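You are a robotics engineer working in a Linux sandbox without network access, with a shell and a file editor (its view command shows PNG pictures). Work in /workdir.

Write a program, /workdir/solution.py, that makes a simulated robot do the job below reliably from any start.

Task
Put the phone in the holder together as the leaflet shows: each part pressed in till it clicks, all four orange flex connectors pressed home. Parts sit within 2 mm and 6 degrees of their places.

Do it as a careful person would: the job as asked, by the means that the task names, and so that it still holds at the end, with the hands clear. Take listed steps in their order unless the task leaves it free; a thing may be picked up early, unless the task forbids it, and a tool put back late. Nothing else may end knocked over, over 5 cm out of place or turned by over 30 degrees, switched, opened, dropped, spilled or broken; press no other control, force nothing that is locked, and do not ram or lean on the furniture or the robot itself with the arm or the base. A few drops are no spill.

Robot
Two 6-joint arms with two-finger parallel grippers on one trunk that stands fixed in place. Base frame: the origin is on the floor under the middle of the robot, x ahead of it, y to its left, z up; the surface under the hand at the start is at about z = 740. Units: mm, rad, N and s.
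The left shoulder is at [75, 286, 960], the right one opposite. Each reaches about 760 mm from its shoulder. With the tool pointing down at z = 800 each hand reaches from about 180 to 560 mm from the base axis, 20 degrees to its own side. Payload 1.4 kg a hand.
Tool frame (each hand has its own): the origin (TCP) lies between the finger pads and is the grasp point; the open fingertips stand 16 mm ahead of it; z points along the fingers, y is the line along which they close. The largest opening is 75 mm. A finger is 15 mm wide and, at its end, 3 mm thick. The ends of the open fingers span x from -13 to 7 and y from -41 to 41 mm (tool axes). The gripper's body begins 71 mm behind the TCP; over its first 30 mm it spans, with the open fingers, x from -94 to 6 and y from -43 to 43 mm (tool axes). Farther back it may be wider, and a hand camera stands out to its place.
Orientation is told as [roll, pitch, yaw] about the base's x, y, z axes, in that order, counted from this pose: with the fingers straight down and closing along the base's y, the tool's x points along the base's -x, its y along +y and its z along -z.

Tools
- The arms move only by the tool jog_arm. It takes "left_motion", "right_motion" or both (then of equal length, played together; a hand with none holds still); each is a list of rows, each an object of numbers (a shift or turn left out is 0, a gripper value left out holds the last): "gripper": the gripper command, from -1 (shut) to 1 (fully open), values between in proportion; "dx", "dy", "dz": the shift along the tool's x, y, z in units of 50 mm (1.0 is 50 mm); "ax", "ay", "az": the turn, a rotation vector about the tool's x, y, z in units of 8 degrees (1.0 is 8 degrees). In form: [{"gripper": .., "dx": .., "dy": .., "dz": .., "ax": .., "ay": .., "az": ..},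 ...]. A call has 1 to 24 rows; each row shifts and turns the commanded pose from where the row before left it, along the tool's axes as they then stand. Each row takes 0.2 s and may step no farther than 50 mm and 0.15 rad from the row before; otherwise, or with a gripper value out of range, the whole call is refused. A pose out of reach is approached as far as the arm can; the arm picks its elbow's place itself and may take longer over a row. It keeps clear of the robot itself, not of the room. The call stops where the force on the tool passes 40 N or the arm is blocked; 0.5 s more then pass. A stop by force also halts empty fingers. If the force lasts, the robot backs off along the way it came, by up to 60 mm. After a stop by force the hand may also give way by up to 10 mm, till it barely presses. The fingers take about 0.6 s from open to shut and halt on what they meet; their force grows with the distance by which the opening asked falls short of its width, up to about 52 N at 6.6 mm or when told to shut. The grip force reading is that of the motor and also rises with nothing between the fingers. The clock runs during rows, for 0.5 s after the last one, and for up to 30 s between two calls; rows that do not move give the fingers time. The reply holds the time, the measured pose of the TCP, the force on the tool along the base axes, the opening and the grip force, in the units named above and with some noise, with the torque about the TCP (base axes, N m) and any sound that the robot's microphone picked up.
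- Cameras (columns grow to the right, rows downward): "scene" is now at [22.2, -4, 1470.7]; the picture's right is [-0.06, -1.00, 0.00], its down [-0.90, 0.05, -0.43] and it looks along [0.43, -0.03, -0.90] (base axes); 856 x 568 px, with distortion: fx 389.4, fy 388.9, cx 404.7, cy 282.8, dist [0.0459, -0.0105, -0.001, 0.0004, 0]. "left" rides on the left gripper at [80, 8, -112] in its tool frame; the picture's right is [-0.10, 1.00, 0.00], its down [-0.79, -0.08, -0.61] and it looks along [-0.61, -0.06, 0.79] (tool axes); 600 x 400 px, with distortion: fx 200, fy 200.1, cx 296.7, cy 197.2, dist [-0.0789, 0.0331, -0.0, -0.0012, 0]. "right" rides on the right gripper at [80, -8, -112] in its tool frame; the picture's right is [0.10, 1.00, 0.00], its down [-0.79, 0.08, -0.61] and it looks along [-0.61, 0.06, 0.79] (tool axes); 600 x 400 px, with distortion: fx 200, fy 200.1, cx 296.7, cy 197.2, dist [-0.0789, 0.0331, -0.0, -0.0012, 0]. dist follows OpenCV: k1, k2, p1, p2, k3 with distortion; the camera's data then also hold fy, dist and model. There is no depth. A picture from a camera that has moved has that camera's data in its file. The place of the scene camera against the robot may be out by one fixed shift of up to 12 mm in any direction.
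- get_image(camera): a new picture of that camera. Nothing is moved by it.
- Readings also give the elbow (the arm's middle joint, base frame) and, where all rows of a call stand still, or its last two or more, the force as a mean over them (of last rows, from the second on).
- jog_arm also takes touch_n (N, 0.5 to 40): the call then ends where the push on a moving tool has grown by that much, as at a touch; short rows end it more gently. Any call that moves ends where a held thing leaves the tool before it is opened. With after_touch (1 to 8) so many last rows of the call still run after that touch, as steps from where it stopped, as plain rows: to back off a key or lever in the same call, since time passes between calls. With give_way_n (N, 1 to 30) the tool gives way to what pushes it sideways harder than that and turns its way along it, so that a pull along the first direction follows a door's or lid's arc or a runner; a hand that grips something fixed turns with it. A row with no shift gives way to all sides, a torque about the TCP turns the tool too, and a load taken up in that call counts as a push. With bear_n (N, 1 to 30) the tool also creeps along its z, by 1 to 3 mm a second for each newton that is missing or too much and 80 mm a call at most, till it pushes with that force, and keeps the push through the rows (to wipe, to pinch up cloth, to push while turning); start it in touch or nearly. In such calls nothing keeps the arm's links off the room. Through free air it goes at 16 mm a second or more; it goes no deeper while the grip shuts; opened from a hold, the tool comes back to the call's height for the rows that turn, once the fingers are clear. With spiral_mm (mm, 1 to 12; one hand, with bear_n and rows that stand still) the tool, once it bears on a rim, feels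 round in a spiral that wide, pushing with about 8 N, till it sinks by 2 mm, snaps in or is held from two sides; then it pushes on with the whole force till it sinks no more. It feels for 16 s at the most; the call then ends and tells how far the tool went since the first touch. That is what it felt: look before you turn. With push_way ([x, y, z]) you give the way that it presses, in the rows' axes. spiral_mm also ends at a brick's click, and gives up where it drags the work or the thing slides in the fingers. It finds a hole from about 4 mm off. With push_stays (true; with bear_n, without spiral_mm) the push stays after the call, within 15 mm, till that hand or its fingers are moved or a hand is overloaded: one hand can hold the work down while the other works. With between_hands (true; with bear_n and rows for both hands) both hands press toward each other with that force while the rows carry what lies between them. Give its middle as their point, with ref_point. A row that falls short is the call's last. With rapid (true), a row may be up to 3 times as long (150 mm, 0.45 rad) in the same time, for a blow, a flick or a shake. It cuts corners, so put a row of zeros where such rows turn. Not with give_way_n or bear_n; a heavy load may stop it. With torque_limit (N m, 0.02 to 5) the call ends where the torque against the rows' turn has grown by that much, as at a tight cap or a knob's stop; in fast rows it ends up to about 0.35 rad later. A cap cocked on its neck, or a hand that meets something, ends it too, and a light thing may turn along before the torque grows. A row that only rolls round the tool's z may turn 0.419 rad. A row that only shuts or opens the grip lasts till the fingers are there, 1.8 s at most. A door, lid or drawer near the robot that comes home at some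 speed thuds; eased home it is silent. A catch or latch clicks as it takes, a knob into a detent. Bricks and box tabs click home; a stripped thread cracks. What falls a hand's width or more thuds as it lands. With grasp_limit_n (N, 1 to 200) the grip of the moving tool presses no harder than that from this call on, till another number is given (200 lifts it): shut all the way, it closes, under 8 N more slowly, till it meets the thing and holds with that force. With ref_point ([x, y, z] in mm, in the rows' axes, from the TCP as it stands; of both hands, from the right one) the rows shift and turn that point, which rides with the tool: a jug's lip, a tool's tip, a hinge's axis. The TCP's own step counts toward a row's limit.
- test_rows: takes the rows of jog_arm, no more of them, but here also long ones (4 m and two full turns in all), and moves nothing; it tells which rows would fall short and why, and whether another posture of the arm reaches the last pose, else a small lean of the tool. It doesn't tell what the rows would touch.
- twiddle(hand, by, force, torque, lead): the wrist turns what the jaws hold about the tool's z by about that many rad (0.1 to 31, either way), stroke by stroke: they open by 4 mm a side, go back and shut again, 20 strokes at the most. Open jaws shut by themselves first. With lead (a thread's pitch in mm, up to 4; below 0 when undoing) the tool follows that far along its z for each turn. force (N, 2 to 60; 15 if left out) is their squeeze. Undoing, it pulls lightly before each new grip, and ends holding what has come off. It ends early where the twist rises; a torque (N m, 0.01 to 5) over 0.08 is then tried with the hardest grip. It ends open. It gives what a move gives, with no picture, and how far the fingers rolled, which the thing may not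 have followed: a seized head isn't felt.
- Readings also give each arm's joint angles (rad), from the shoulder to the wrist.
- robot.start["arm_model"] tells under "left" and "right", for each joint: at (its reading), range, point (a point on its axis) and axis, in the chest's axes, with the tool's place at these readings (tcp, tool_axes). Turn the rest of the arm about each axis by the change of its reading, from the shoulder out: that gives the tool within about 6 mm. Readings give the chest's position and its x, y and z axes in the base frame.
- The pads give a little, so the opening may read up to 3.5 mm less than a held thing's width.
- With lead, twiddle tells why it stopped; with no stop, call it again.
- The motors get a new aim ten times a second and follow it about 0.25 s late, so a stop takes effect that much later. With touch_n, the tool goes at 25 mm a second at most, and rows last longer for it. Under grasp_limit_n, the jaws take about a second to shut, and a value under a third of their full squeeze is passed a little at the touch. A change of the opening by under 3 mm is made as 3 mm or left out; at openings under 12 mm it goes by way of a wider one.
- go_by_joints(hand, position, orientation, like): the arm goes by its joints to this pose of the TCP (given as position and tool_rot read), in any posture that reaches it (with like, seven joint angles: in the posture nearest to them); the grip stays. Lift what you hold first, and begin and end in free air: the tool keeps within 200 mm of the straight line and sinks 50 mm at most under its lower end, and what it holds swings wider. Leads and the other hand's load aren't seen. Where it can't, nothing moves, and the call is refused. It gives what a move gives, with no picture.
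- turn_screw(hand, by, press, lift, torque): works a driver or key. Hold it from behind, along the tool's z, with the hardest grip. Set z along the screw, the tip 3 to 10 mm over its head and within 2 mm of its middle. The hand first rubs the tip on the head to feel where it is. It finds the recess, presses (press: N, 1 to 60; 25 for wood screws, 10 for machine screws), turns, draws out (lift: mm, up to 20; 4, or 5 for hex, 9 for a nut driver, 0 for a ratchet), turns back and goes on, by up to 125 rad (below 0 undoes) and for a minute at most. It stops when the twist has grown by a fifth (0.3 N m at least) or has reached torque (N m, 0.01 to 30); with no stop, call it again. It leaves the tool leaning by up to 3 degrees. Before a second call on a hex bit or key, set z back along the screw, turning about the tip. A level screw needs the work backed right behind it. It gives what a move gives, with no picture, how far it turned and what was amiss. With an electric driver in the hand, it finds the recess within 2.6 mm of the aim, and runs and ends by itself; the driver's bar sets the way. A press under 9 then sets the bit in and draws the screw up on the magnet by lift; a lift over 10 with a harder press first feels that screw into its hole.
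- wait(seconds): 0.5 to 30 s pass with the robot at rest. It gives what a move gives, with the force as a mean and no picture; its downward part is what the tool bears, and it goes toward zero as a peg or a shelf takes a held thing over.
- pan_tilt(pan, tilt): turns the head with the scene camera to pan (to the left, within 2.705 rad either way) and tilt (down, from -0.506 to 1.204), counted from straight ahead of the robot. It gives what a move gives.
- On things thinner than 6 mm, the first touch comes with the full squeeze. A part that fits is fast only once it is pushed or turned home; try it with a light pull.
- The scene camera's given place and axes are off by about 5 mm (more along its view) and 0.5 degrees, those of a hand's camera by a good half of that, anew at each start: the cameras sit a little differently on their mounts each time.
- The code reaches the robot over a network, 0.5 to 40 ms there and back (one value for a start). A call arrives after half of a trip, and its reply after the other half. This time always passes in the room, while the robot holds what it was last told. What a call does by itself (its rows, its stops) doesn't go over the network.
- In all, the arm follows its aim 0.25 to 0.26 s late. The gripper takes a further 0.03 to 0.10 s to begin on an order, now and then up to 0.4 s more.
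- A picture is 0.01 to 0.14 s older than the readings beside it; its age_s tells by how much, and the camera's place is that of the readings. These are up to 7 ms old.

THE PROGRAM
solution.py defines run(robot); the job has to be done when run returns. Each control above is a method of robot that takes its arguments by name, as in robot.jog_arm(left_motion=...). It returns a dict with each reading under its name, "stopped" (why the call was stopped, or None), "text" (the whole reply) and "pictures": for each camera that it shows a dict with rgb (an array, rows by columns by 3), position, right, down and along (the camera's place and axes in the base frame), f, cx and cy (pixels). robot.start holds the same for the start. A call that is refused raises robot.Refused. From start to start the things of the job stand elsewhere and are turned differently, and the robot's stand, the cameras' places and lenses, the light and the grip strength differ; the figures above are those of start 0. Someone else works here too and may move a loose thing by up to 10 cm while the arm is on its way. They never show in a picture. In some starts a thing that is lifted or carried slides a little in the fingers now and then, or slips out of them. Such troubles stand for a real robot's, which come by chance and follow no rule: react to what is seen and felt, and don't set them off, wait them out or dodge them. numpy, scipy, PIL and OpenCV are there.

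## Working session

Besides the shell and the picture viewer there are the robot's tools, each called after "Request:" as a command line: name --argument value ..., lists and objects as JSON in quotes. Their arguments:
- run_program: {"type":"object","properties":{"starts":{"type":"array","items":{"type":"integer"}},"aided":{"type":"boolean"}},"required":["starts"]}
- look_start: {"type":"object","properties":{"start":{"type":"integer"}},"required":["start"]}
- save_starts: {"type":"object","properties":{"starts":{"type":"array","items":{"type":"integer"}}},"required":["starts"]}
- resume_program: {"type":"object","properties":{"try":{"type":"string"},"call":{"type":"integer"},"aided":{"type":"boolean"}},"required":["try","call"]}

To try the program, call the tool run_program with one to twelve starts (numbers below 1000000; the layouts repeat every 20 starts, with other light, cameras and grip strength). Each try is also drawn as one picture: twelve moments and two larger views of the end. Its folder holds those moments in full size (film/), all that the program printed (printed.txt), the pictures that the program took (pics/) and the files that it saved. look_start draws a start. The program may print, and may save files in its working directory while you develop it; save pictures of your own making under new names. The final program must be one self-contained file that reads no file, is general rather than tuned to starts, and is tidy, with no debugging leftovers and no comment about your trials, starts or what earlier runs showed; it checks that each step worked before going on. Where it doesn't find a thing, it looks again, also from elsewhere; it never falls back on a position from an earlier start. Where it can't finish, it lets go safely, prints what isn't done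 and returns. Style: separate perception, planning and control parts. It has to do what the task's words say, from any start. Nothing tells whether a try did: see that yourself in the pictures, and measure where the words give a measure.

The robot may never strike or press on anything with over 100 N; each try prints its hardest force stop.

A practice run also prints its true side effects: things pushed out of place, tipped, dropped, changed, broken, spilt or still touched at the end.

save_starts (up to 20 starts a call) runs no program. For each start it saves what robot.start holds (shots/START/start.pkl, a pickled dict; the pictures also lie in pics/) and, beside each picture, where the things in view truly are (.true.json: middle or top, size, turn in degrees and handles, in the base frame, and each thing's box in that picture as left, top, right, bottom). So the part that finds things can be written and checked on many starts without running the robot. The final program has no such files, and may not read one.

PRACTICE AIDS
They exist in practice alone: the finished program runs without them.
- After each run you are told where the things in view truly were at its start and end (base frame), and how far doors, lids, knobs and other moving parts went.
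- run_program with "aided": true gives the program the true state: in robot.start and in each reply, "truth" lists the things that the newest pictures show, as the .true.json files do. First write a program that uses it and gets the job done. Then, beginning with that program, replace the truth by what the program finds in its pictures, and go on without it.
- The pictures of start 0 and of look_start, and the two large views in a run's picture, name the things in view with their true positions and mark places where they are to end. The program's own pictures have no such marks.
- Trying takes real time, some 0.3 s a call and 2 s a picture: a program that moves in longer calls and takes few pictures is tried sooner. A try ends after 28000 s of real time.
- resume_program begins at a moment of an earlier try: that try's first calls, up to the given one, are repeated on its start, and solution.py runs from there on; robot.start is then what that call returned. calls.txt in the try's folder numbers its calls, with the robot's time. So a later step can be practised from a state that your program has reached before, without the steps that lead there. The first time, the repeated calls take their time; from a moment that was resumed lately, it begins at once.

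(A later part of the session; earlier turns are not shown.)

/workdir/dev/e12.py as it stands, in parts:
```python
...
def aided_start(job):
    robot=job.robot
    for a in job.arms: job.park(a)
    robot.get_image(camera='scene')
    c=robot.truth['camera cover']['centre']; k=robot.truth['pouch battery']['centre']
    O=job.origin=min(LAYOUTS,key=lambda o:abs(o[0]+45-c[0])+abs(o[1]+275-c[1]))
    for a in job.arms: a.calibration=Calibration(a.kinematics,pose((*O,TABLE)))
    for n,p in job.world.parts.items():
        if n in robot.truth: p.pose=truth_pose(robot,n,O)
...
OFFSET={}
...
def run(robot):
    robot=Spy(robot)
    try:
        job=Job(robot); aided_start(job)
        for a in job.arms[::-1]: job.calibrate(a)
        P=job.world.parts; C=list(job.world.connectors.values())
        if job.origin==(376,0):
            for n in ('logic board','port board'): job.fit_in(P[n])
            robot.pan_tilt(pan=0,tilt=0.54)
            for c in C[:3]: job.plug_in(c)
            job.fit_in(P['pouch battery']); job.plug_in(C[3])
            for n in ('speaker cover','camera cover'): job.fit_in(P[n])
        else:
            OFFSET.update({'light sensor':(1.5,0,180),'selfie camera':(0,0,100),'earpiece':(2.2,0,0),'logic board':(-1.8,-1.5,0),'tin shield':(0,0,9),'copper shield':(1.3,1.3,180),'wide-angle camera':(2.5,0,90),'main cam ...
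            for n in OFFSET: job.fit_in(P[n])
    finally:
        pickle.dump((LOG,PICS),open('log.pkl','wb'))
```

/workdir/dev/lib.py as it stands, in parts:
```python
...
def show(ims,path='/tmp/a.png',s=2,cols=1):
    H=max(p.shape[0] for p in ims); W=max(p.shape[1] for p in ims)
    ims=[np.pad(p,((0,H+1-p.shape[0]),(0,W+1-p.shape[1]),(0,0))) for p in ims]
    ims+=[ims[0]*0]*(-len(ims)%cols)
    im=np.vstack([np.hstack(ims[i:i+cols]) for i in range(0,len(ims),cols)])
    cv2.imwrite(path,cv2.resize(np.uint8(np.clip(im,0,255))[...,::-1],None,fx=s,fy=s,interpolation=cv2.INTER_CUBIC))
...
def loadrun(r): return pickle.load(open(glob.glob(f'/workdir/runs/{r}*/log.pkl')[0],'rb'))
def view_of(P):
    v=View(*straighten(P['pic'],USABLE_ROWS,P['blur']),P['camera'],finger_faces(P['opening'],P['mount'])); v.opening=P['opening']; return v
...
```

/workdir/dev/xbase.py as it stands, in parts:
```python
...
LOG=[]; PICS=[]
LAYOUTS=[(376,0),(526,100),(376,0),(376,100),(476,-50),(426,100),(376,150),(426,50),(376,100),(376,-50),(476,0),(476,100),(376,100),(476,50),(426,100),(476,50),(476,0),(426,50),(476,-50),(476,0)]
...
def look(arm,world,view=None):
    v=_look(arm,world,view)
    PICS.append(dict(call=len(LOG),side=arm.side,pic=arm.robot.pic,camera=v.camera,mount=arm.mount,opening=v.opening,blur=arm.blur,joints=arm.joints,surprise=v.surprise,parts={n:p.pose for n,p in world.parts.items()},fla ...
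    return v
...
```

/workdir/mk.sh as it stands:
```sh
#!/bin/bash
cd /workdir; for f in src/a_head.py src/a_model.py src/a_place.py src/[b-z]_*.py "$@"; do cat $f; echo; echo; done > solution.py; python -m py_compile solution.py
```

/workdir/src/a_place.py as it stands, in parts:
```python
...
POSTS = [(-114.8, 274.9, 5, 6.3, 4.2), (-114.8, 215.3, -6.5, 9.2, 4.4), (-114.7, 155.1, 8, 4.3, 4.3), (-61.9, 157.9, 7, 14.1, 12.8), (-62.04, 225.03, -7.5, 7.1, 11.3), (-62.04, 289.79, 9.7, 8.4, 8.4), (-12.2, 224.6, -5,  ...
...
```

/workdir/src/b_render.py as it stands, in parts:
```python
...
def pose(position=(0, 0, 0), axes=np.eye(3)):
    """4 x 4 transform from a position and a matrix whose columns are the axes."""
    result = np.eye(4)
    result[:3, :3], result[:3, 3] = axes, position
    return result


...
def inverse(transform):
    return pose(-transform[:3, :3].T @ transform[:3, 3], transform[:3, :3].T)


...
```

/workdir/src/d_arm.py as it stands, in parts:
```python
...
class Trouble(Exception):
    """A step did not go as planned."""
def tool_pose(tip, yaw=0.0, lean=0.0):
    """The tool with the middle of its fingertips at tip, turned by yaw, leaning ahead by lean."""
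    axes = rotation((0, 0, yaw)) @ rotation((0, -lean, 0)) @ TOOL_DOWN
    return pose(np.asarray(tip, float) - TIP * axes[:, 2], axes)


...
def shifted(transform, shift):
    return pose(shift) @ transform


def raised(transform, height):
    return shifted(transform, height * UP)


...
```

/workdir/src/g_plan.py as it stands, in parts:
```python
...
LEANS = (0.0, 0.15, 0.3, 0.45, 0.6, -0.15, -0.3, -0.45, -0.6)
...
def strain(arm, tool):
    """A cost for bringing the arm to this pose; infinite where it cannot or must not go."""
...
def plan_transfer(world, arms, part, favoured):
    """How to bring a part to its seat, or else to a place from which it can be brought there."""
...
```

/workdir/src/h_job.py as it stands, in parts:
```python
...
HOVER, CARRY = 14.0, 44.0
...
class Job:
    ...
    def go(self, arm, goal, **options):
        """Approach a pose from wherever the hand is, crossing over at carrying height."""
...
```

```bash
cd /workdir && cat >> src/g_plan.py <<'E'


def viewpoint(arms, spot, favoured=None, height=47.0, yaws=(0.0, 0.8, -0.8, 1.57, -1.57)):
    """The arm and the pose from which a hand's camera looks steeply down on spot."""
    best = (math.inf, None, None)
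    for arm, yaw, lean in itertools.product(arms, yaws, LEANS[:4]):
        tool = tool_pose((0, 0, height), yaw, lean)
        camera = tool @ arm.mount
        ray = camera[:3, :3] @ (0, -0.385, 1)
        tool = shifted(tool, np.r_[spot[:2] - (camera[:3, 3] - ray * camera[2, 3] / ray[2])[:2], 0])
        cost = 4 * lean + 0.4 * abs(yaw) + 0.6 * (arm is not favoured)
        if cost < best[0]:
            best = min(best, (cost + strain(arm, tool), arm, tool), key=lambda choice: choice[0])
    if best[1] is None:
        raise Trouble(f"no hand can look at {np.round(spot)}")
    return best[1:]
E
python - <<'E'
p='/workdir/dev/e12.py'; s=open(p).read()
s=s.replace("""    c=robot.truth['camera cover']['centre']; k=robot.truth['pouch battery']['centre']
    O=job.origin=min(LAYOUTS,key=lambda o:abs(o[0]+45-c[0])+abs(o[1]+275-c[1]))
""","""    O=job.origin=max(LAYOUTS,key=lambda o:sum(np.hypot(t['centre'][0]-o[0]-p[0],t['centre'][1]-o[1]-p[1])<4 for t in robot.truth.values() for p in POSTS))
""")
a=s.index("        else:\n            OFFSET.update"); b=s.index("    finally:")
s=s[:a]+"""        else:
            for a,side in zip(job.arms,(1,-1)):
                for x in (-85,25):
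                    _,t=viewpoint([a],np.array([x,225.*side,0]))
                    job.go(a,t,opening=75); job.look(a); PICS[-1]['tag']='survey'
                for n,p in P.items():
                    if p.pose is None or p.pose[1,3]*side<0: continue
                    try:
                        if robot.truth[n]['tilt']>5: p.pose=raised(p.pose,4)
                        (arm,g,_,_),_=plan_transfer(job.world,[a],p,a)
                        job.go(a,raised(p.pose@inverse(g.hold),HOVER),opening=max(g.opening,26)); job.look(a); PICS[-1]['tag']=n
                    except Trouble as t: print(n,t)
"""+s[b:]
s=s.replace("pickle.dump((LOG,PICS)","LOG.append(('origin',{},{'origin':job.origin})); pickle.dump((LOG,PICS)")
open(p,'w').write(s)
E
./mk.sh dev/xbase.py dev/e12.py
```

```text
(no output)
```

Request:
run_program --starts '[0,44,67,88,131,195,219,41]' --aided true

```text
start 0: the program ran to its end; ended at 326 s after 261 calls; force stops 0; side effects: none; picture: runs/015_start0/film.png
truly, at the start (base frame, mm): earpiece middle [257.0, 204.0, 745.0], turned -101.0 degrees; light sensor middle [261.0, 275.0, 752.0], turned -85.0 degrees; logic board middle [421.0, 174.0, 751.0], turned -96.0 degrees; copper shield middle [356.0, 181.0, 744.0], turned -82.0 degrees; tin shield middle [291.0, 254.0, 744.0], turned -88.0 degrees; main camera middle [327.0, 268.0, 745.0], turned -74.0 degrees; wide-angle camera middle [364.0, 225.0, 752.0], turned -95.0 degrees; port board middle [264.0, -165.0, 752.0], turned -79.0 degrees; brass shield middle [316.0, -283.0, 744.0], turned -73.0 degrees; vibration motor middle [264.0, -287.0, 752.0], turned -90.0 degrees; loudspeaker middle [355.0, -206.0, 745.0], turned -116.0 degrees; earphone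 jack middle [279.0, -236.0, 745.0], turned -69.0 degrees; pouch battery middle [418.0, -183.0, 752.0], turned -87.0 degrees; camera cover middle [423.0, 274.0, 750.0], turned -91.0 degrees; speaker cover middle [418.0, -287.0, 750.0], turned -94.0 degrees; port connector middle [376.0, -45.0, 766.0], turned to 120.0 degrees (shut 0.0, open 125.0)
truly, at the end (base frame, mm): selfie camera middle [316.0, 164.0, 752.0], turned -90.0 degrees; earpiece middle [257.0, 204.0, 745.0], turned -101.0 degrees; light sensor middle [261.0, 275.0, 752.0], turned -85.0 degrees; logic board middle [376.0, 52.0, 758.0], turned -90.0 degrees; copper shield middle [356.0, 181.0, 744.0], turned -82.0 degrees; tin shield middle [291.0, 254.0, 744.0], turned -88.0 degrees; main camera middle [327.0, 268.0, 745.0], turned -74.0 degrees; wide-angle camera middle [364.0, 225.0, 752.0], turned -95.0 degrees; brass shield middle [316.0, -283.0, 744.0], turned -73.0 degrees; vibration motor middle [264.0, -287.0, 752.0], turned -90.0 degrees; loudspeaker middle [355.0, -206.0, 745.0], turned -116.0 degrees; earphone jack middle [279.0, -236.0, 745.0], turned -69.0 degrees; pouch battery middle [376.0, -9.0, 759.0], turned -90.0 degrees; camera cover middle [376.0, 56.0, 761.0], turned -90.0 degrees; speaker cover middle [376.0, -65.0, 761.0], turned -93.0 degrees; phone frame middle [376.0, 0.0, 757.0], turned -90.0 degrees
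truly, parts that move: port connector turns from 0 (shut) to 125 (open) degrees: 120 at the start, -0 to 120 on the way, -0 at the end; display connector turns from 0 (shut) to 125 (open) degrees: 120 at the start, -0 to 120 on the way, -0 at the end; fingerprint connector turns from 0 (shut) to 125 (open) degrees: 120 at the start, -0 to 120 on the way, -0 at the end; pouch battery connector turns from 0 (shut) to 125 (open) degrees: 95 at the start, -0 to 95 on the way, -0 at the end
finge', -0.0)]
180 c151 p23   push [-0.7 0.2 -2.0] 16.5 [] 
181 c152 p23   push [-1.1 0.2 -2.4] 21.0 [] 
   flaps 5 16 [('port ', -0.0), ('displ', -0.0), ('finge', -0.0)]
182 c154 p23   push [-2.2 -0.4 -3.2] 23.0 [] 
182 c155 p23   push [-2.4 -0.7 -4.1] 27.1 [] 
   flaps after 16 [('port ', -0.0), ('displ', -0.0), ('finge', -0.0), ('pouch', 95.0)]
196 c165 p25 grip pouch ba r [-0.1 0.2 0.5] [-0.3 0 -0.8] [0 -0.1 -0.9] 57.4 57.4 58.0 lean 0.0 
208 c171 p26 release [-0.1 0.2 -0.2] 0.4 4 
211 c174 p27 put [-0.1 0.2 0.1] [-0.1 -1.5 -0.1] pouch battery | T 0 -9 z[758.0, 763.0] y0.0 t0 
221 c181 p27 pressed 14.7 [-2.1 -1.2 17.2] ['snap'] 
224 c184 p28 seated [-0.1 -0.3 0 0 0 0.3] pouch battery | T 0 -9 z[757.0, 762.0] y0.0 t0 
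236 c189 p29 swept batte right [0.6 -0.9 4.7] lean 0.2 
   flaps swept 15 [('displ', -0.0), ('finge', -0.0), ('port ', -0.0)]
242 c193 p29 over [0.4 1.8 2.1] [-2 -2.9 0.9] 
   flaps over 15 [('displ', -0.0), ('finge', -0.0), ('port ', -0.0)]
243 c195 p29   push [0.1 2.1 2.5] 2.7 [] 
   flaps 0 15 [('displ', -0.0), ('finge', -0.0), ('port ', -0.0)]
243 c197 p29   push [0.1 1.7 0.7] 4.2 [] 
   flaps 1 15 [('displ', -0.0), ('finge', -0.0), ('port ', -0.0)]
244 c199 p29   push [0.4 1.6 0.2] 6.4 [] 
   flaps 2 15 [('displ', -0.0), ('finge', -0.0), ('port ', -0.0)]
245 c201 p29   push [0.3 1.4 -0.3] 10.0 [] 
   flaps 3 15 [('displ', -0.0), ('finge', -0.0), ('port ', -0.0)]
246 c203 p29   push [0.2 1.3 -1.0] 13.1 [] 
246 c204 p29   push [0.1 1.2 -1.5] 17.4 [] 
   flaps 5 15 [('displ', -0.0), ('finge', -0.0), ('port ', -0.0)]
247 c206 p29   push [-0.1 0.9 -2.0] 21.5 [] 
248 c207 p29   push [-0.2 0.8 -2.5] 23.4 [] 
   flaps after 16 [('pouch', -0.0), ('displ', -0.0), ('finge', -0.0), ('port ', -0.0)]
260 c217 p31 grip speaker  r [-1.1 0 0.0] [-1.2 -0.3 0.2] [-2 0 -1.3] 33.6 33.6 34.0 lean 0.0 
268 c221 p32 release [-0.1 -0.4 -0.6] 0.8 2 
271 c224 p33 put [-0.1 -0.4 -0.1] [0.7 0.4 -2.7] speaker cover | T 0 -65 z[761.0, 763.0] y-3.0 t0 
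280 c231 p33 pressed 14.0 [2.4 0 19.5] ['snap'] 
283 c234 p34 seated [0.8 0.5 0 0 0 -2.9] speaker cover | T 0 -65 z[760.0, 763.0] y-3.0 t1 
297 c242 p35 grip camera c l [-0.5 -0.4 -1.4] [-0.3 -0.2 -0.0] [0.7 -0.1 -0.9] 51.0 51.0 52.0 lean 0.0 
310 c248 p36 release [-0.7 -0.1 -0.2] 1.0 4 
313 c251 p37 put [-0.7 -0.1 -0.1] [0 -0.5 0.2] camera cover | T 0 56 z[761.0, 763.0] y0.0 t0 
323 c258 p37 pressed 14.4 [0.4 0.9 18.2] ['snap'] 
326 c261 p38 seated [-0.1 -0.2 0 0 0 0.1] camera cover | T 0 56 z[760.0, 762.0] y0.0 t0

start 44: the program ran to its end; ended at 115 s after 70 calls; force stops 0; side effects: none; picture: runs/015_start44/film.png
truly, at the start (base frame, mm): earpiece middle [446.0, 214.0, 745.0], turned -120.0 degrees; light sensor middle [361.0, 225.0, 752.0], turned -85.0 degrees; logic board middle [515.0, 121.0, 751.0], turned -98.0 degrees; copper shield middle [403.0, 110.0, 749.0], turned -82.0 degrees; tin shield middle [438.0, 141.0, 744.0], turned -84.0 degrees; port board middle [364.0, -223.0, 752.0], turned -80.0 degrees; brass shield middle [368.0, -306.0, 744.0], turned -129.0 degrees; loudspeaker middle [407.0, -234.0, 745.0], turned -80.0 degrees; pouch battery middle [518.0, -233.0, 752.0], turned -87.0 degrees; camera cover middle [528.0, 230.0, 750.0], turned -87.0 degrees; speaker cover middle [518.0, -337.0, 750.0], turned -94.0 degrees; phone frame middle [476.0, -50.0, 757.0], turned -90.0 degrees
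truly, at the end (base frame, mm): earpiece middle [446.0, 214.0, 745.0], turned -120.0 degrees; light sensor middle [361.0, 225.0, 752.0], turned -85.0 degrees; logic board middle [515.0, 121.0, 751.0], turned -98.0 degrees; copper shield middle [403.0, 110.0, 749.0], turned -82.0 degrees; tin shield middle [438.0, 141.0, 744.0], turned -84.0 degrees; main camera middle [502.0, 171.0, 745.0], turned -65.0 degrees; wide-angle camera middle [464.0, 175.0, 752.0], turned -95.0 degrees; port board middle [364.0, -223.0, 752.0], turned -80.0 degrees; brass shield middle [368.0, -306.0, 744.0], turned -129.0 degrees; vibration motor middle [364.0, -337.0, 752.0], turned -90.0 degrees; loudspeaker middle [407.0, -234.0, 745.0], turned -80.0 degrees; earphone jack middle [420.0, -321.0, 745.0], turned -67.0 degrees; pouch battery middle [518.0, -233.0, 752.0], turned -87.0 degrees; camera cover middle [528.0, 230.0, 750.0], turned -87.0 degrees; speaker cover middle [518.0, -337.0, 750.0], turned -94.0 degrees; pouch battery connector middle [537.0, -194.0, 760.0], turned to 95.0 degrees (shut 0.0, open 125.0)
truly, parts that move: port connector turns from 0 (shut) to 125 (open) degrees: 120 at the start, 120 to 120 on the way, 120 at the end; pouch battery connector turns from 0 (shut) to 125 (open) degrees: 95 at the start, 95 to 95 on the way, 95 at the end
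18 c16 p5 touch right 1.5 [-1.5 -0.7 14.6] [1.4 0.6 -2.6 0.7 -0.4 0.4] 0.8 
36 c30 p10 touch left 1.6 [-3.3 5.3 12.6] [-0.1 0.4 4.6 -0.4 -1.4 1.3] 0.9

start 67: the program ran to its end; ended at 116 s after 69 calls; force stops 0; side effects: none; picture: runs/015_start67/film.png
truly, at the start (base frame, mm): earpiece middle [307.0, 243.0, 745.0], turned -98.0 degrees; light sensor middle [311.0, 325.0, 752.0], turned -85.0 degrees; logic board middle [472.0, 220.0, 751.0], turned -85.0 degrees; copper shield middle [411.0, 218.0, 744.0], turned -77.0 degrees; tin shield middle [314.0, 294.0, 744.0], turned -75.0 degrees; main camera middle [359.0, 322.0, 745.0], turned -97.0 degrees; wide-angle camera middle [414.0, 275.0, 752.0], turned -95.0 degrees; port board middle [327.0, -113.0, 750.0], turned -84.0 degrees; brass shield middle [370.0, -100.0, 744.0], turned -94.0 degrees; vibration motor middle [314.0, -237.0, 752.0], turned -90.0 degrees; loudspeaker middle [406.0, -135.0, 745.0], turned -99.0 degrees; earphone jack middle [384.0, -225.0, 745.0], turned -94.0 degrees; pouch battery middle [468.0, -133.0, 752.0], turned -87.0 degrees; camera cover middle [473.0, 323.0, 750.0], turned -91.0 degrees; speaker cover middle [468.0, -237.0, 750.0], turned -94.0 degrees; display connector middle [430.0, 78.0, 765.0], turned to 120.0 degrees (shut 0.0, open 125.0)
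truly, at the end (base frame, mm): selfie camera middle [369.0, 210.0, 752.0], turned -97.0 degrees; earpiece middle [307.0, 243.0, 745.0], turned -98.0 degrees; light sensor middle [311.0, 325.0, 752.0], turned -85.0 degrees; logic board middle [472.0, 220.0, 751.0], turned -85.0 degrees; copper shield middle [411.0, 218.0, 744.0], turned -77.0 degrees; tin shield middle [314.0, 294.0, 744.0], turned -75.0 degrees; main camera middle [359.0, 322.0, 745.0], turned -97.0 degrees; wide-angle camera middle [414.0, 275.0, 752.0], turned -95.0 degrees; port board middle [327.0, -113.0, 750.0], turned -84.0 degrees; brass shield middle [370.0, -100.0, 744.0], turned -94.0 degrees; vibration motor middle [314.0, -237.0, 752.0], turned -90.0 degrees; loudspeaker middle [406.0, -135.0, 745.0], turned -99.0 degrees; earphone jack middle [384.0, -225.0, 745.0], turned -94.0 degrees; pouch battery middle [468.0, -133.0, 752.0], turned -87.0 degrees; camera cover middle [473.0, 323.0, 750.0], turned -91.0 degrees; speaker cover middle [468.0, -237.0, 750.0], turned -94.0 degrees
truly, parts that move: display connector turns from 0 (shut) to 125 (open) degrees: 120 at the start, 120 to 120 on the way, 120 at the end
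19 c16 p5 touch right 1.0 [-2.3 -4.3 12.7] [1.6 2.3 -3 1.1 -0.7 0.4] 0.6 
36 c30 p10 touch left 1.4 [-1.5 2.7 15.5] [0.6 -4.7 4.3 0.5 -0.6 1.4] 0.8

start 88: the program ran to its end; ended at 113 s after 71 calls; force stops 0; side effects: none; picture: runs/015_start88/film.png
truly, at the start (base frame, mm): selfie camera middle [261.0, 255.0, 752.0], turned -82.0 degrees; earpiece middle [300.0, 358.0, 745.0], turned -103.0 degrees; light sensor middle [261.0, 375.0, 752.0], turned -85.0 degrees; logic board middle [421.0, 270.0, 751.0], turned -94.0 degrees; copper shield middle [364.0, 293.0, 744.0], turned -89.0 degrees; tin shield middle [296.0, 321.0, 744.0], turned -87.0 degrees; main camera middle [255.0, 284.0, 745.0], turned -80.0 degrees; wide-angle camera middle [364.0, 325.0, 752.0], turned -95.0 degrees; port board middle [264.0, -63.0, 752.0], turned -85.0 degrees; brass shield middle [269.0, -118.0, 744.0], turned -73.0 degrees; vibration motor middle [264.0, -187.0, 752.0], turned -90.0 degrees; loudspeaker middle [332.0, -66.0, 749.0], turned -84.0 degrees; earphone jack middle [335.0, -135.0, 745.0], turned -85.0 degrees; pouch battery middle [418.0, -83.0, 752.0], turned -87.0 degrees; camera cover middle [415.0, 378.0, 750.0], turned -81.0 degrees; speaker cover middle [418.0, -187.0, 750.0], turned -94.0 degrees
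truly, at the end (base frame, mm): earpiece middle [300.0, 358.0, 745.0], turned -103.0 degrees; logic board middle [421.0, 270.0, 751.0], turned -94.0 degrees; copper shield middle [364.0, 293.0, 744.0], turned -89.0 degrees; tin shield middle [296.0, 321.0, 744.0], turned -87.0 degrees; main camera middle [255.0, 284.0, 745.0], turned -80.0 degrees; wide-angle camera middle [364.0, 325.0, 752.0], turned -95.0 degrees; port board middle [264.0, -63.0, 752.0], turned -85.0 degrees; brass shield middle [269.0, -118.0, 744.0], turned -73.0 degrees; vibration motor middle [264.0, -187.0, 752.0], turned -90.0 degrees; loudspeaker middle [332.0, -66.0, 749.0], turned -84.0 degrees; earphone jack middle [335.0, -135.0, 745.0], turned -85.0 degrees; pouch battery middle [418.0, -83.0, 752.0], turned -87.0 degrees; camera cover middle [415.0, 378.0, 750.0], turned -81.0 degrees; speaker cover middle [418.0, -187.0, 750.0], turned -94.0 degrees; pouch battery connector middle [437.0, -44.0, 760.0], turned to 95.0 degrees (shut 0.0, open 125.0); contact plate middle [438.0, -425.0, 752.0], turned -90.0 degrees
truly, parts that move: display connector turns from 0 (shut) to 125 (open) degrees: 120 at the start, 120 to 120 on the way, 120 at the end; port connector turns from 0 (shut) to 125 (open) degrees: 120 at the start, 120 to 120 on the way, 120 at the end; pouch battery connector turns from 0 (shut) to 125 (open) degrees: 95 at the start, 95 to 95 on the way, 95 at the end
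18 c16 p5 touch right 1.2 [-2.2 -5.2 11.2] [2.1 3.4 2.5 -0.3 -0.5 -0.0] 0.9 
36 c30 p10 touch left 1.4 [0.3 0.5 22.9] [2.5 1 2.7 -0.1 -0.6 -0.5] 1.1

start 131: the program ran to its end; ended at 109 s after 65 calls; force stops 0; side effects: none; picture: runs/015_start131/film.png
truly, at the start (base frame, mm): earpiece middle [417.0, 380.0, 748.0], turned -122.0 degrees; light sensor middle [361.0, 375.0, 752.0], turned -85.0 degrees; logic board middle [521.0, 270.0, 751.0], turned -94.0 degrees; copper shield middle [416.0, 260.0, 751.0], turned -61.0 degrees; tin shield middle [438.0, 298.0, 744.0], turned -82.0 degrees; main camera middle [460.0, 388.0, 745.0], turned -58.0 degrees; port board middle [365.0, -56.0, 752.0], turned -83.0 degrees; brass shield middle [430.0, -174.0, 744.0], turned -73.0 degrees; vibration motor middle [364.0, -187.0, 752.0], turned -90.0 degrees; loudspeaker middle [433.0, -79.0, 745.0], turned -104.0 degrees; pouch battery middle [515.0, -88.0, 752.0], turned -88.0 degrees; camera cover middle [528.0, 380.0, 750.0], turned -87.0 degrees; speaker cover middle [518.0, -187.0, 750.0], turned -94.0 degrees; phone frame middle [476.0, 100.0, 757.0], turned -90.0 degrees; round cell middle [358.0, -430.0, 752.0], turned -90.0 degrees; round cell middle [407.0, -430.0, 752.0], turned 90.0 degrees
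truly, at the end (base frame, mm): earpiece middle [417.0, 380.0, 748.0], turned -122.0 degrees; logic board middle [521.0, 270.0, 751.0], turned -94.0 degrees; copper shield middle [416.0, 260.0, 751.0], turned -61.0 degrees; tin shield middle [438.0, 298.0, 744.0], turned -82.0 degrees; main camera middle [460.0, 388.0, 745.0], turned -58.0 degrees; wide-angle camera middle [464.0, 325.0, 752.0], turned -95.0 degrees; port board middle [365.0, -56.0, 752.0], turned -83.0 degrees; brass shield middle [430.0, -174.0, 744.0], turned -73.0 degrees; loudspeaker middle [433.0, -79.0, 745.0], turned -104.0 degrees; earphone jack middle [428.0, -124.0, 745.0], turned -80.0 degrees; pouch battery middle [515.0, -88.0, 752.0], turned -88.0 degrees; camera cover middle [528.0, 380.0, 750.0], turned -87.0 degrees; speaker cover middle [518.0, -187.0, 750.0], turned -94.0 degrees; pouch battery connector middle [535.0, -50.0, 760.0], turned to 95.0 degrees (shut 0.0, open 125.0); contact plate middle [538.0, -425.0, 752.0], turned -90.0 degrees; round cell middle [457.0, -430.0, 752.0], turned -90.0 degrees
truly, parts that move: pouch battery connector turns from 0 (shut) to 125 (open) degrees: 95 at the start, 95 to 95 on the way, 95 at the end; fingerprint connector turns from 0 (shut) to 125 (open) degrees: 120 at the start, 120 to 120 on the way, 120 at the end; display connector turns from 0 (shut) to 125 (open) degrees: 120 at the start, 120 to 120 on the way, 120 at the end; port connector turns from 0 (shut) to 125 (open) degrees: 120 at the start, 120 to 120 on the way, 120 at the end
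18 c16 p5 touch right 1.2 [-5.2 -7.7 4.8] [3.4 -1.8 -1.7 1.2 -1.4 -0.5] 0.8 
36 c30 p10 touch left 1.7 [-2.5 2.6 14.3] [-1.4 2.1 6 1.2 -1.4 0.1] 1.0

start 195: the program ran to its end; ended at 115 s after 67 calls; force stops 0; side effects: none; picture: runs/015_start195/film.png
truly, at the start (base frame, mm): light sensor middle [361.0, 325.0, 752.0], turned -85.0 degrees; logic board middle [525.0, 216.0, 751.0], turned -91.0 degrees; copper shield middle [469.0, 211.0, 744.0], turned -88.0 degrees; tin shield middle [402.0, 283.0, 744.0], turned -79.0 degrees; main camera middle [388.0, 341.0, 745.0], turned -85.0 degrees; port board middle [364.0, -113.0, 752.0], turned -85.0 degrees; brass shield middle [452.0, -101.0, 744.0], turned -103.0 degrees; vibration motor middle [364.0, -237.0, 752.0], turned -90.0 degrees; loudspeaker middle [447.0, -151.0, 745.0], turned -80.0 degrees; earphone jack middle [360.0, -154.0, 745.0], turned -102.0 degrees; pouch battery middle [518.0, -133.0, 752.0], turned -87.0 degrees; camera cover middle [524.0, 320.0, 750.0], turned -82.0 degrees; speaker cover middle [466.0, -235.0, 748.0], turned -98.0 degrees; phone frame middle [476.0, 50.0, 757.0], turned -90.0 degrees; round cell middle [358.0, -480.0, 752.0], turned -90.0 degrees; round cell middle [407.0, -480.0, 752.0], turned 90.0 degrees
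truly, at the end (base frame, mm): earpiece middle [449.0, 307.0, 745.0], turned -97.0 degrees; logic board middle [525.0, 216.0, 751.0], turned -91.0 degrees; copper shield middle [469.0, 211.0, 744.0], turned -88.0 degrees; tin shield middle [402.0, 283.0, 744.0], turned -79.0 degrees; main camera middle [388.0, 341.0, 745.0], turned -85.0 degrees; wide-angle camera middle [464.0, 275.0, 752.0], turned -95.0 degrees; port board middle [364.0, -113.0, 752.0], turned -85.0 degrees; brass shield middle [452.0, -101.0, 744.0], turned -103.0 degrees; vibration motor middle [364.0, -237.0, 752.0], turned -90.0 degrees; loudspeaker middle [447.0, -151.0, 745.0], turned -80.0 degrees; earphone jack middle [360.0, -154.0, 745.0], turned -102.0 degrees; pouch battery middle [518.0, -133.0, 752.0], turned -87.0 degrees; camera cover middle [524.0, 320.0, 750.0], turned -82.0 degrees; speaker cover middle [466.0, -235.0, 748.0], turned -98.0 degrees; pouch battery connector middle [537.0, -94.0, 760.0], turned to 95.0 degrees (shut 0.0, open 125.0); port connector middle [476.0, 5.0, 766.0], turned to 120.0 degrees (shut 0.0, open 125.0)
truly, parts that move: fingerprint connector turns from 0 (shut) to 125 (open) degrees: 120 at the start, 120 to 120 on the way, 120 at the end; port connector turns from 0 (shut) to 125 (open) degrees: 120 at the start, 120 to 120 on the way, 120 at the end; pouch battery connector turns from 0 (shut) to 125 (open) degrees: 95 at the start, 95 to 95 on the way, 95 at the end
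19 c16 p5 touch right 1.2 [0.1 -1.5 11.0] [3 1.9 0 0.3 -0.9 0.2] 0.7 
37 c30 p10 touch left 1.7 [-0.9 1.9 14.1] [-1.6 2.8 1.3 -0.1 -0.3 -0.1] 1.1

start 219: the program ran to its end; ended at 104 s after 63 calls; force stops 0; side effects: none; picture: runs/015_start219/film.png
truly, at the start (base frame, mm): logic board middle [521.0, 170.0, 751.0], turned -94.0 degrees; copper shield middle [398.0, 170.0, 748.0], turned -88.0 degrees; tin shield middle [402.0, 241.0, 744.0], turned -110.0 degrees; main camera middle [449.0, 290.0, 745.0], turned -57.0 degrees; port board middle [365.0, -193.0, 745.0], turned -83.0 degrees; vibration motor middle [364.0, -287.0, 752.0], turned -90.0 degrees; loudspeaker middle [466.0, -205.0, 745.0], turned -103.0 degrees; pouch battery middle [522.0, -187.0, 752.0], turned -89.0 degrees; camera cover middle [528.0, 280.0, 750.0], turned -87.0 degrees; speaker cover middle [514.0, -282.0, 750.0], turned -96.0 degrees; phone frame middle [476.0, 0.0, 757.0], turned -90.0 degrees; display connector middle [481.0, 28.0, 765.0], turned to 120.0 degrees (shut 0.0, open 125.0)
truly, at the end (base frame, mm): earpiece middle [460.0, 152.0, 745.0], turned -83.0 degrees; logic board middle [521.0, 170.0, 751.0], turned -94.0 degrees; copper shield middle [398.0, 170.0, 748.0], turned -88.0 degrees; tin shield middle [402.0, 241.0, 744.0], turned -110.0 degrees; main camera middle [449.0, 290.0, 745.0], turned -57.0 degrees; wide-angle camera middle [464.0, 225.0, 752.0], turned -95.0 degrees; port board middle [365.0, -193.0, 745.0], turned -83.0 degrees; brass shield middle [436.0, -153.0, 744.0], turned -89.0 degrees; vibration motor middle [364.0, -287.0, 752.0], turned -90.0 degrees; loudspeaker middle [466.0, -205.0, 745.0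], turned -103.0 degrees; earphone jack middle [446.0, -290.0, 745.0], turned -83.0 degrees; pouch battery middle [522.0, -187.0, 752.0], turned -89.0 degrees; camera cover middle [528.0, 280.0, 750.0], turned -87.0 degrees; speaker cover middle [514.0, -282.0, 750.0], turned -96.0 degrees; pouch battery connector middle [543.0, -149.0, 760.0], turned to 95.0 degrees (shut 0.0, open 125.0); contact plate middle [538.0, -525.0, 752.0], turned -90.0 degrees
truly, parts that move: display connector turns from 0 (shut) to 125 (open) degrees: 120 at the start, 120 to 120 on the way, 120 at the end; port connector turns from 0 (shut) to 125 (open) degrees: 120 at the start, 120 to 120 on the way, 120 at the end; pouch battery connector turns from 0 (shut) to 125 (open) degrees: 95 at the start, 95 to 95 on the way, 95 at the end
18 c16 p5 touch right 1.5 [5.2 3 12.7] [0.8 2.7 2.4 -0.1 -0.6 0.9] 1.0 
35 c30 p10 touch left 1.5 [-2.3 2.6 11.6] [-2.1 0.4 2.1 0.5 0 -0.3] 1.0

start 41: the program crashed; ended at 3 s after 3 calls; force stops 0; side effects: none; picture: runs/015_start41/film.png
truly, at the start (base frame, mm): logic board middle [571.0, 270.0, 751.0], turned -94.0 degrees; copper shield middle [449.0, 283.0, 744.0], turned -90.0 degrees; tin shield middle [488.0, 344.0, 744.0], turned -77.0 degrees; port board middle [414.0, -88.0, 745.0], turned -80.0 degrees; brass shield middle [489.0, -64.0, 744.0], turned -125.0 degrees; loudspeaker middle [487.0, -104.0, 745.0], turned -77.0 degrees; pouch battery middle [568.0, -83.0, 752.0], turned -87.0 degrees; camera cover middle [572.0, 379.0, 750.0], turned -89.0 degrees; speaker cover middle [568.0, -187.0, 750.0], turned -94.0 degrees; round cell middle [408.0, -430.0, 752.0], turned -90.0 degrees; round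 cell middle [408.0, -530.0, 752.0], turned 90.0 degrees; round cell middle [458.0, -430.0, 752.0], turned 90.0 degrees; round cell middle [458.0, -530.0, 752.0], turned -90.0 degrees; round cell middle [508.0, -430.0, 752.0], turned -90.0 degrees; round cell middle [508.0, -530.0, 752.0], turned 90.0 degrees; contact plate middle [588.0, -425.0, 752.0], turned -90.0 degrees
truly, at the end (base frame, mm): logic board middle [571.0, 270.0, 751.0], turned -94.0 degrees; copper shield middle [449.0, 283.0, 744.0], turned -90.0 degrees; tin shield middle [488.0, 344.0, 744.0], turned -77.0 degrees; port board middle [414.0, -88.0, 745.0], turned -80.0 degrees; brass shield middle [489.0, -64.0, 744.0], turned -125.0 degrees; loudspeaker middle [487.0, -104.0, 745.0], turned -77.0 degrees; pouch battery middle [568.0, -83.0, 752.0], turned -87.0 degrees; camera cover middle [572.0, 379.0, 750.0], turned -89.0 degrees; speaker cover middle [568.0, -187.0, 750.0], turned -94.0 degrees; round cell middle [408.0, -430.0, 752.0], turned -90.0 degrees; round cell middle [458.0, -430.0, 752.0], turned 90.0 degrees; round cell middle [408.0, -530.0, 752.0], turned 90.0 degrees; round cell middle [508.0, -430.0, 752.0], turned -90.0 degrees; round cell middle [458.0, -530.0, 752.0], turned -90.0 degrees; round cell middle [508.0, -530.0, 752.0], turned 90.0 degrees; contact plate middle [588.0, -425.0, 752.0], turned -90.0 degrees
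Traceback (most recent call last):
  File "solution.py", line 1540, in run
    for a in job.arms[::-1]: job.calibrate(a)
                             ~~~~~~~~~~~~~^^^
  File "solution.py", line 1233, in calibrate
    arm.move(tool_pose((-70, 50 * side, 120), lean=0.1), rest=2, opening=75)
    ~~~~~~~~^^^^^^^^^^^^^^^^^^^^^^^^^^^^^^^^^^^^^^^^^^^^^^^^^^^^^^^^^^^^^^^^
  File "solution.py", line 783, in move
    self.run(self.with_friction(self.joints_along(goals, stride)), **options)
                                ~~~~~~~~~~~~~~~~~^^^^^^^^^^^^^^^
  File "solution.py", line 735, in joints_along
    raise Trouble(f"the {self.side} arm cannot reach {tip_of(goal).round()}")
<run_path>.Trouble: the right arm cannot reach [-70. -50. 120.]
```

```bash
cd /workdir && head -64 runs/015_start0/printed.txt | cut -c1-150
```

```text
18 c16 p5 touch right 0.9 [-0.9 -2.6 15.2] [0.9 -0.5 2.2 0.7 -1.4 -0.5] 0.6 
35 c30 p10 touch left 1.6 [-1.4 1.4 14.1] [0.3 2.9 1.3 -0.3 -1.3 0.3] 1.1 
45 c36 p11 grip logic bo l [-0.6 0.2 -0.3] [-0.3 0.2 -0.3] [0.5 1.1 -0.7] 57.4 57.4 58.0 lean 0.0 
57 c42 p12 release [-0.5 -0.3 -0.1] 2.6 4 
60 c45 p13 put [-0.5 -0.3 0.1] [-0.2 0 0.1] logic board | T 0 51 z[758.0, 760.0] y0.0 t0 
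71 c52 p13 pressed 13.9 [1.9 -2.9 18.2] ['snap'] 
74 c55 p14 seated [-0.3 0.1 0 0 0 -0.3] logic board | T 0 52 z[757.0, 759.0] y0.0 t0 
88 c62 p15 grip port boa r [0.1 -0.4 0.4] [-0.2 -1.4 -0.6] [1.1 0.1 -1.4] 25.5 25.5 26.0 lean 0.0 
100 c68 p16 release [0.2 0.4 0.5] 1.9 4 
103 c71 p17 put [0.2 0.4 -0.0] [-0.2 0.2 0.9] port board | T 0 -66 z[758.0, 762.0] y1.0 t0 
112 c77 p17 pressed 9.1 [-3.1 -1.2 12.4] ['snap'] 
115 c80 p18 seated [0.1 0 0 0 0 0.9] port board | T 0 -66 z[757.0, 761.0] y1.0 t0 
128 c86 p19 swept displ right [-0.2 2.9 4.9] lean 0.0 
   flaps swept 16 [('displ', 23.0), ('finge', 120.0), ('port ', 120.0)]
132 c89 p19 over [0 0.3 0.2] [-7.9 -7.8 2.4] 
   flaps over 16 [('displ', -0.0), ('finge', 120.0), ('port ', 120.0)]
132 c91 p19   push [0.1 0.4 0.7] 2.5 [] 
   flaps 0 16 [('displ', -0.0), ('finge', 120.0), ('port ', 120.0)]
133 c93 p19   push [0 0.3 0.4] 5.4 [] 
   flaps 1 16 [('displ', -0.0), ('finge', 120.0), ('port ', 120.0)]
134 c95 p19   push [-0.2 0.2 -0.2] 8.0 [] 
   flaps 2 16 [('displ', -0.0), ('finge', 120.0), ('port ', 120.0)]
135 c97 p19   push [-0.5 0.1 -0.8] 13.5 [] 
   flaps 3 16 [('displ', -0.0), ('finge', 120.0), ('port ', 120.0)]
135 c99 p19   push [-0.4 -0.2 -1.3] 13.9 [] 
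136 c100 p19   push [-0.5 -0.2 -1.7] 16.1 [] 
   flaps 5 16 [('displ', -0.0), ('finge', 120.0), ('port ', 120.0)]
137 c102 p19   push [-0.9 -0.2 -2.2] 21.4 [] 
138 c103 p19   push [-1.1 -0.5 -2.6] 21.9 [] 
   flaps after 16 [('displ', -0.0), ('finge', 120.0), ('port ', 120.0)]
150 c112 p21 swept finge right [-0.7 2.4 4.8] lean 0.0 
   flaps swept 16 [('finge', 19.9), ('displ', -0.0), ('port ', 120.0)]
152 c114 p21 over [0.8 0 0.5] [-0.1 -0.1 1.8] 
   flaps over 16 [('finge', 10.6), ('displ', -0.0), ('port ', 120.0)]
153 c116 p21   push [0.6 0.1 0.9] 2.1 [] 
   flaps 0 16 [('finge', -0.0), ('displ', -0.0), ('port ', 120.0)]
153 c118 p21   push [0.8 -0.1 0.4] 4.8 [] 
   flaps 1 16 [('finge', -0.0), ('displ', -0.0), ('port ', 120.0)]
154 c120 p21   push [0.4 -0.4 0.1] 9.6 [] 
   flaps 2 16 [('finge', -0.0), ('displ', -0.0), ('port ', 120.0)]
155 c122 p21   push [0.3 -0.5 -0.4] 12.3 [] 
   flaps 3 16 [('finge', -0.0), ('displ', -0.0), ('port ', 120.0)]
156 c124 p21   push [-0.1 0 -1.1] 15.7 [] 
156 c125 p21   push [-0.6 -0.3 -1.5] 19.8 [] 
   flaps 5 16 [('finge', -0.0), ('displ', -0.0), ('port ', 120.0)]
157 c127 p21   push [-0.6 -0.4 -1.9] 20.5 [] 
158 c128 p21   push [-0.9 -0.3 -2.6] 25.1 [] 
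   flaps after 16 [('finge', -0.0), ('displ', -0.0), ('port ', 120.0)]
172 c138 p23 swept port  right [1.5 -4.9 3.7] lean 0.0 
   flaps swept 16 [('port ', 17.2), ('displ', -0.0), ('finge', -0.0)]
176 c141 p23 over [-0.1 0.4 0.7] [0.8 0.1 1.3] 
   flaps over 16 [('port ', 6.1), ('displ', -0.0), ('finge', -0.0)]
177 c143 p23   push [0 0.8 1.4] 3.6 [] 
   flaps 0 16 [('port ', 6.1), ('displ', -0.0), ('finge', -0.0)]
178 c145 p23   push [0 0.2 -0.2] 4.8 [] 
   flaps 1 16 [('port ', -0.0), ('displ', -0.0), ('finge', -0.0)]
179 c147 p23   push [-0.5 0.4 -1.1] 9.8 [] 
   flaps 2 16 [('port ', -0.0), ('displ', -0.0), ('finge', -0.0)]
179 c149 p23   push [-0.7 0.2 -1.6] 12.9 [] 
   flaps 3 16 [('port ', -0.0), ('displ', -0.0), ('finge', -0.0)]
180 c151 p23   push [-0.7 0.2 -2.0] 16.5 [] 
181 c152 p23   push [-1.1 0.2 -2.4] 21.0 [] 
   flaps 5 16 [('port ', -0.0), ('displ', -0.0), ('finge', -0.0)]
182 c154 p23   push [-2.2 -0.4 -3.2] 23.0 [] 
```

```bash
cd /workdir/dev && cat > q.py <<'E'
from lib import *
ims=[]
for r in (44,88,131,195):
    LOG,PICS=loadrun(f'015_start{r}')
    for P in PICS:
        if P.get('tag')=='survey' and (r in (44,131))==(P['side']=='left'):
            v=view_of(P); ims.append(v.image[:,110:490])
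show(ims,s=2,cols=2)
E
python q.py
```

```text
(no output)
```

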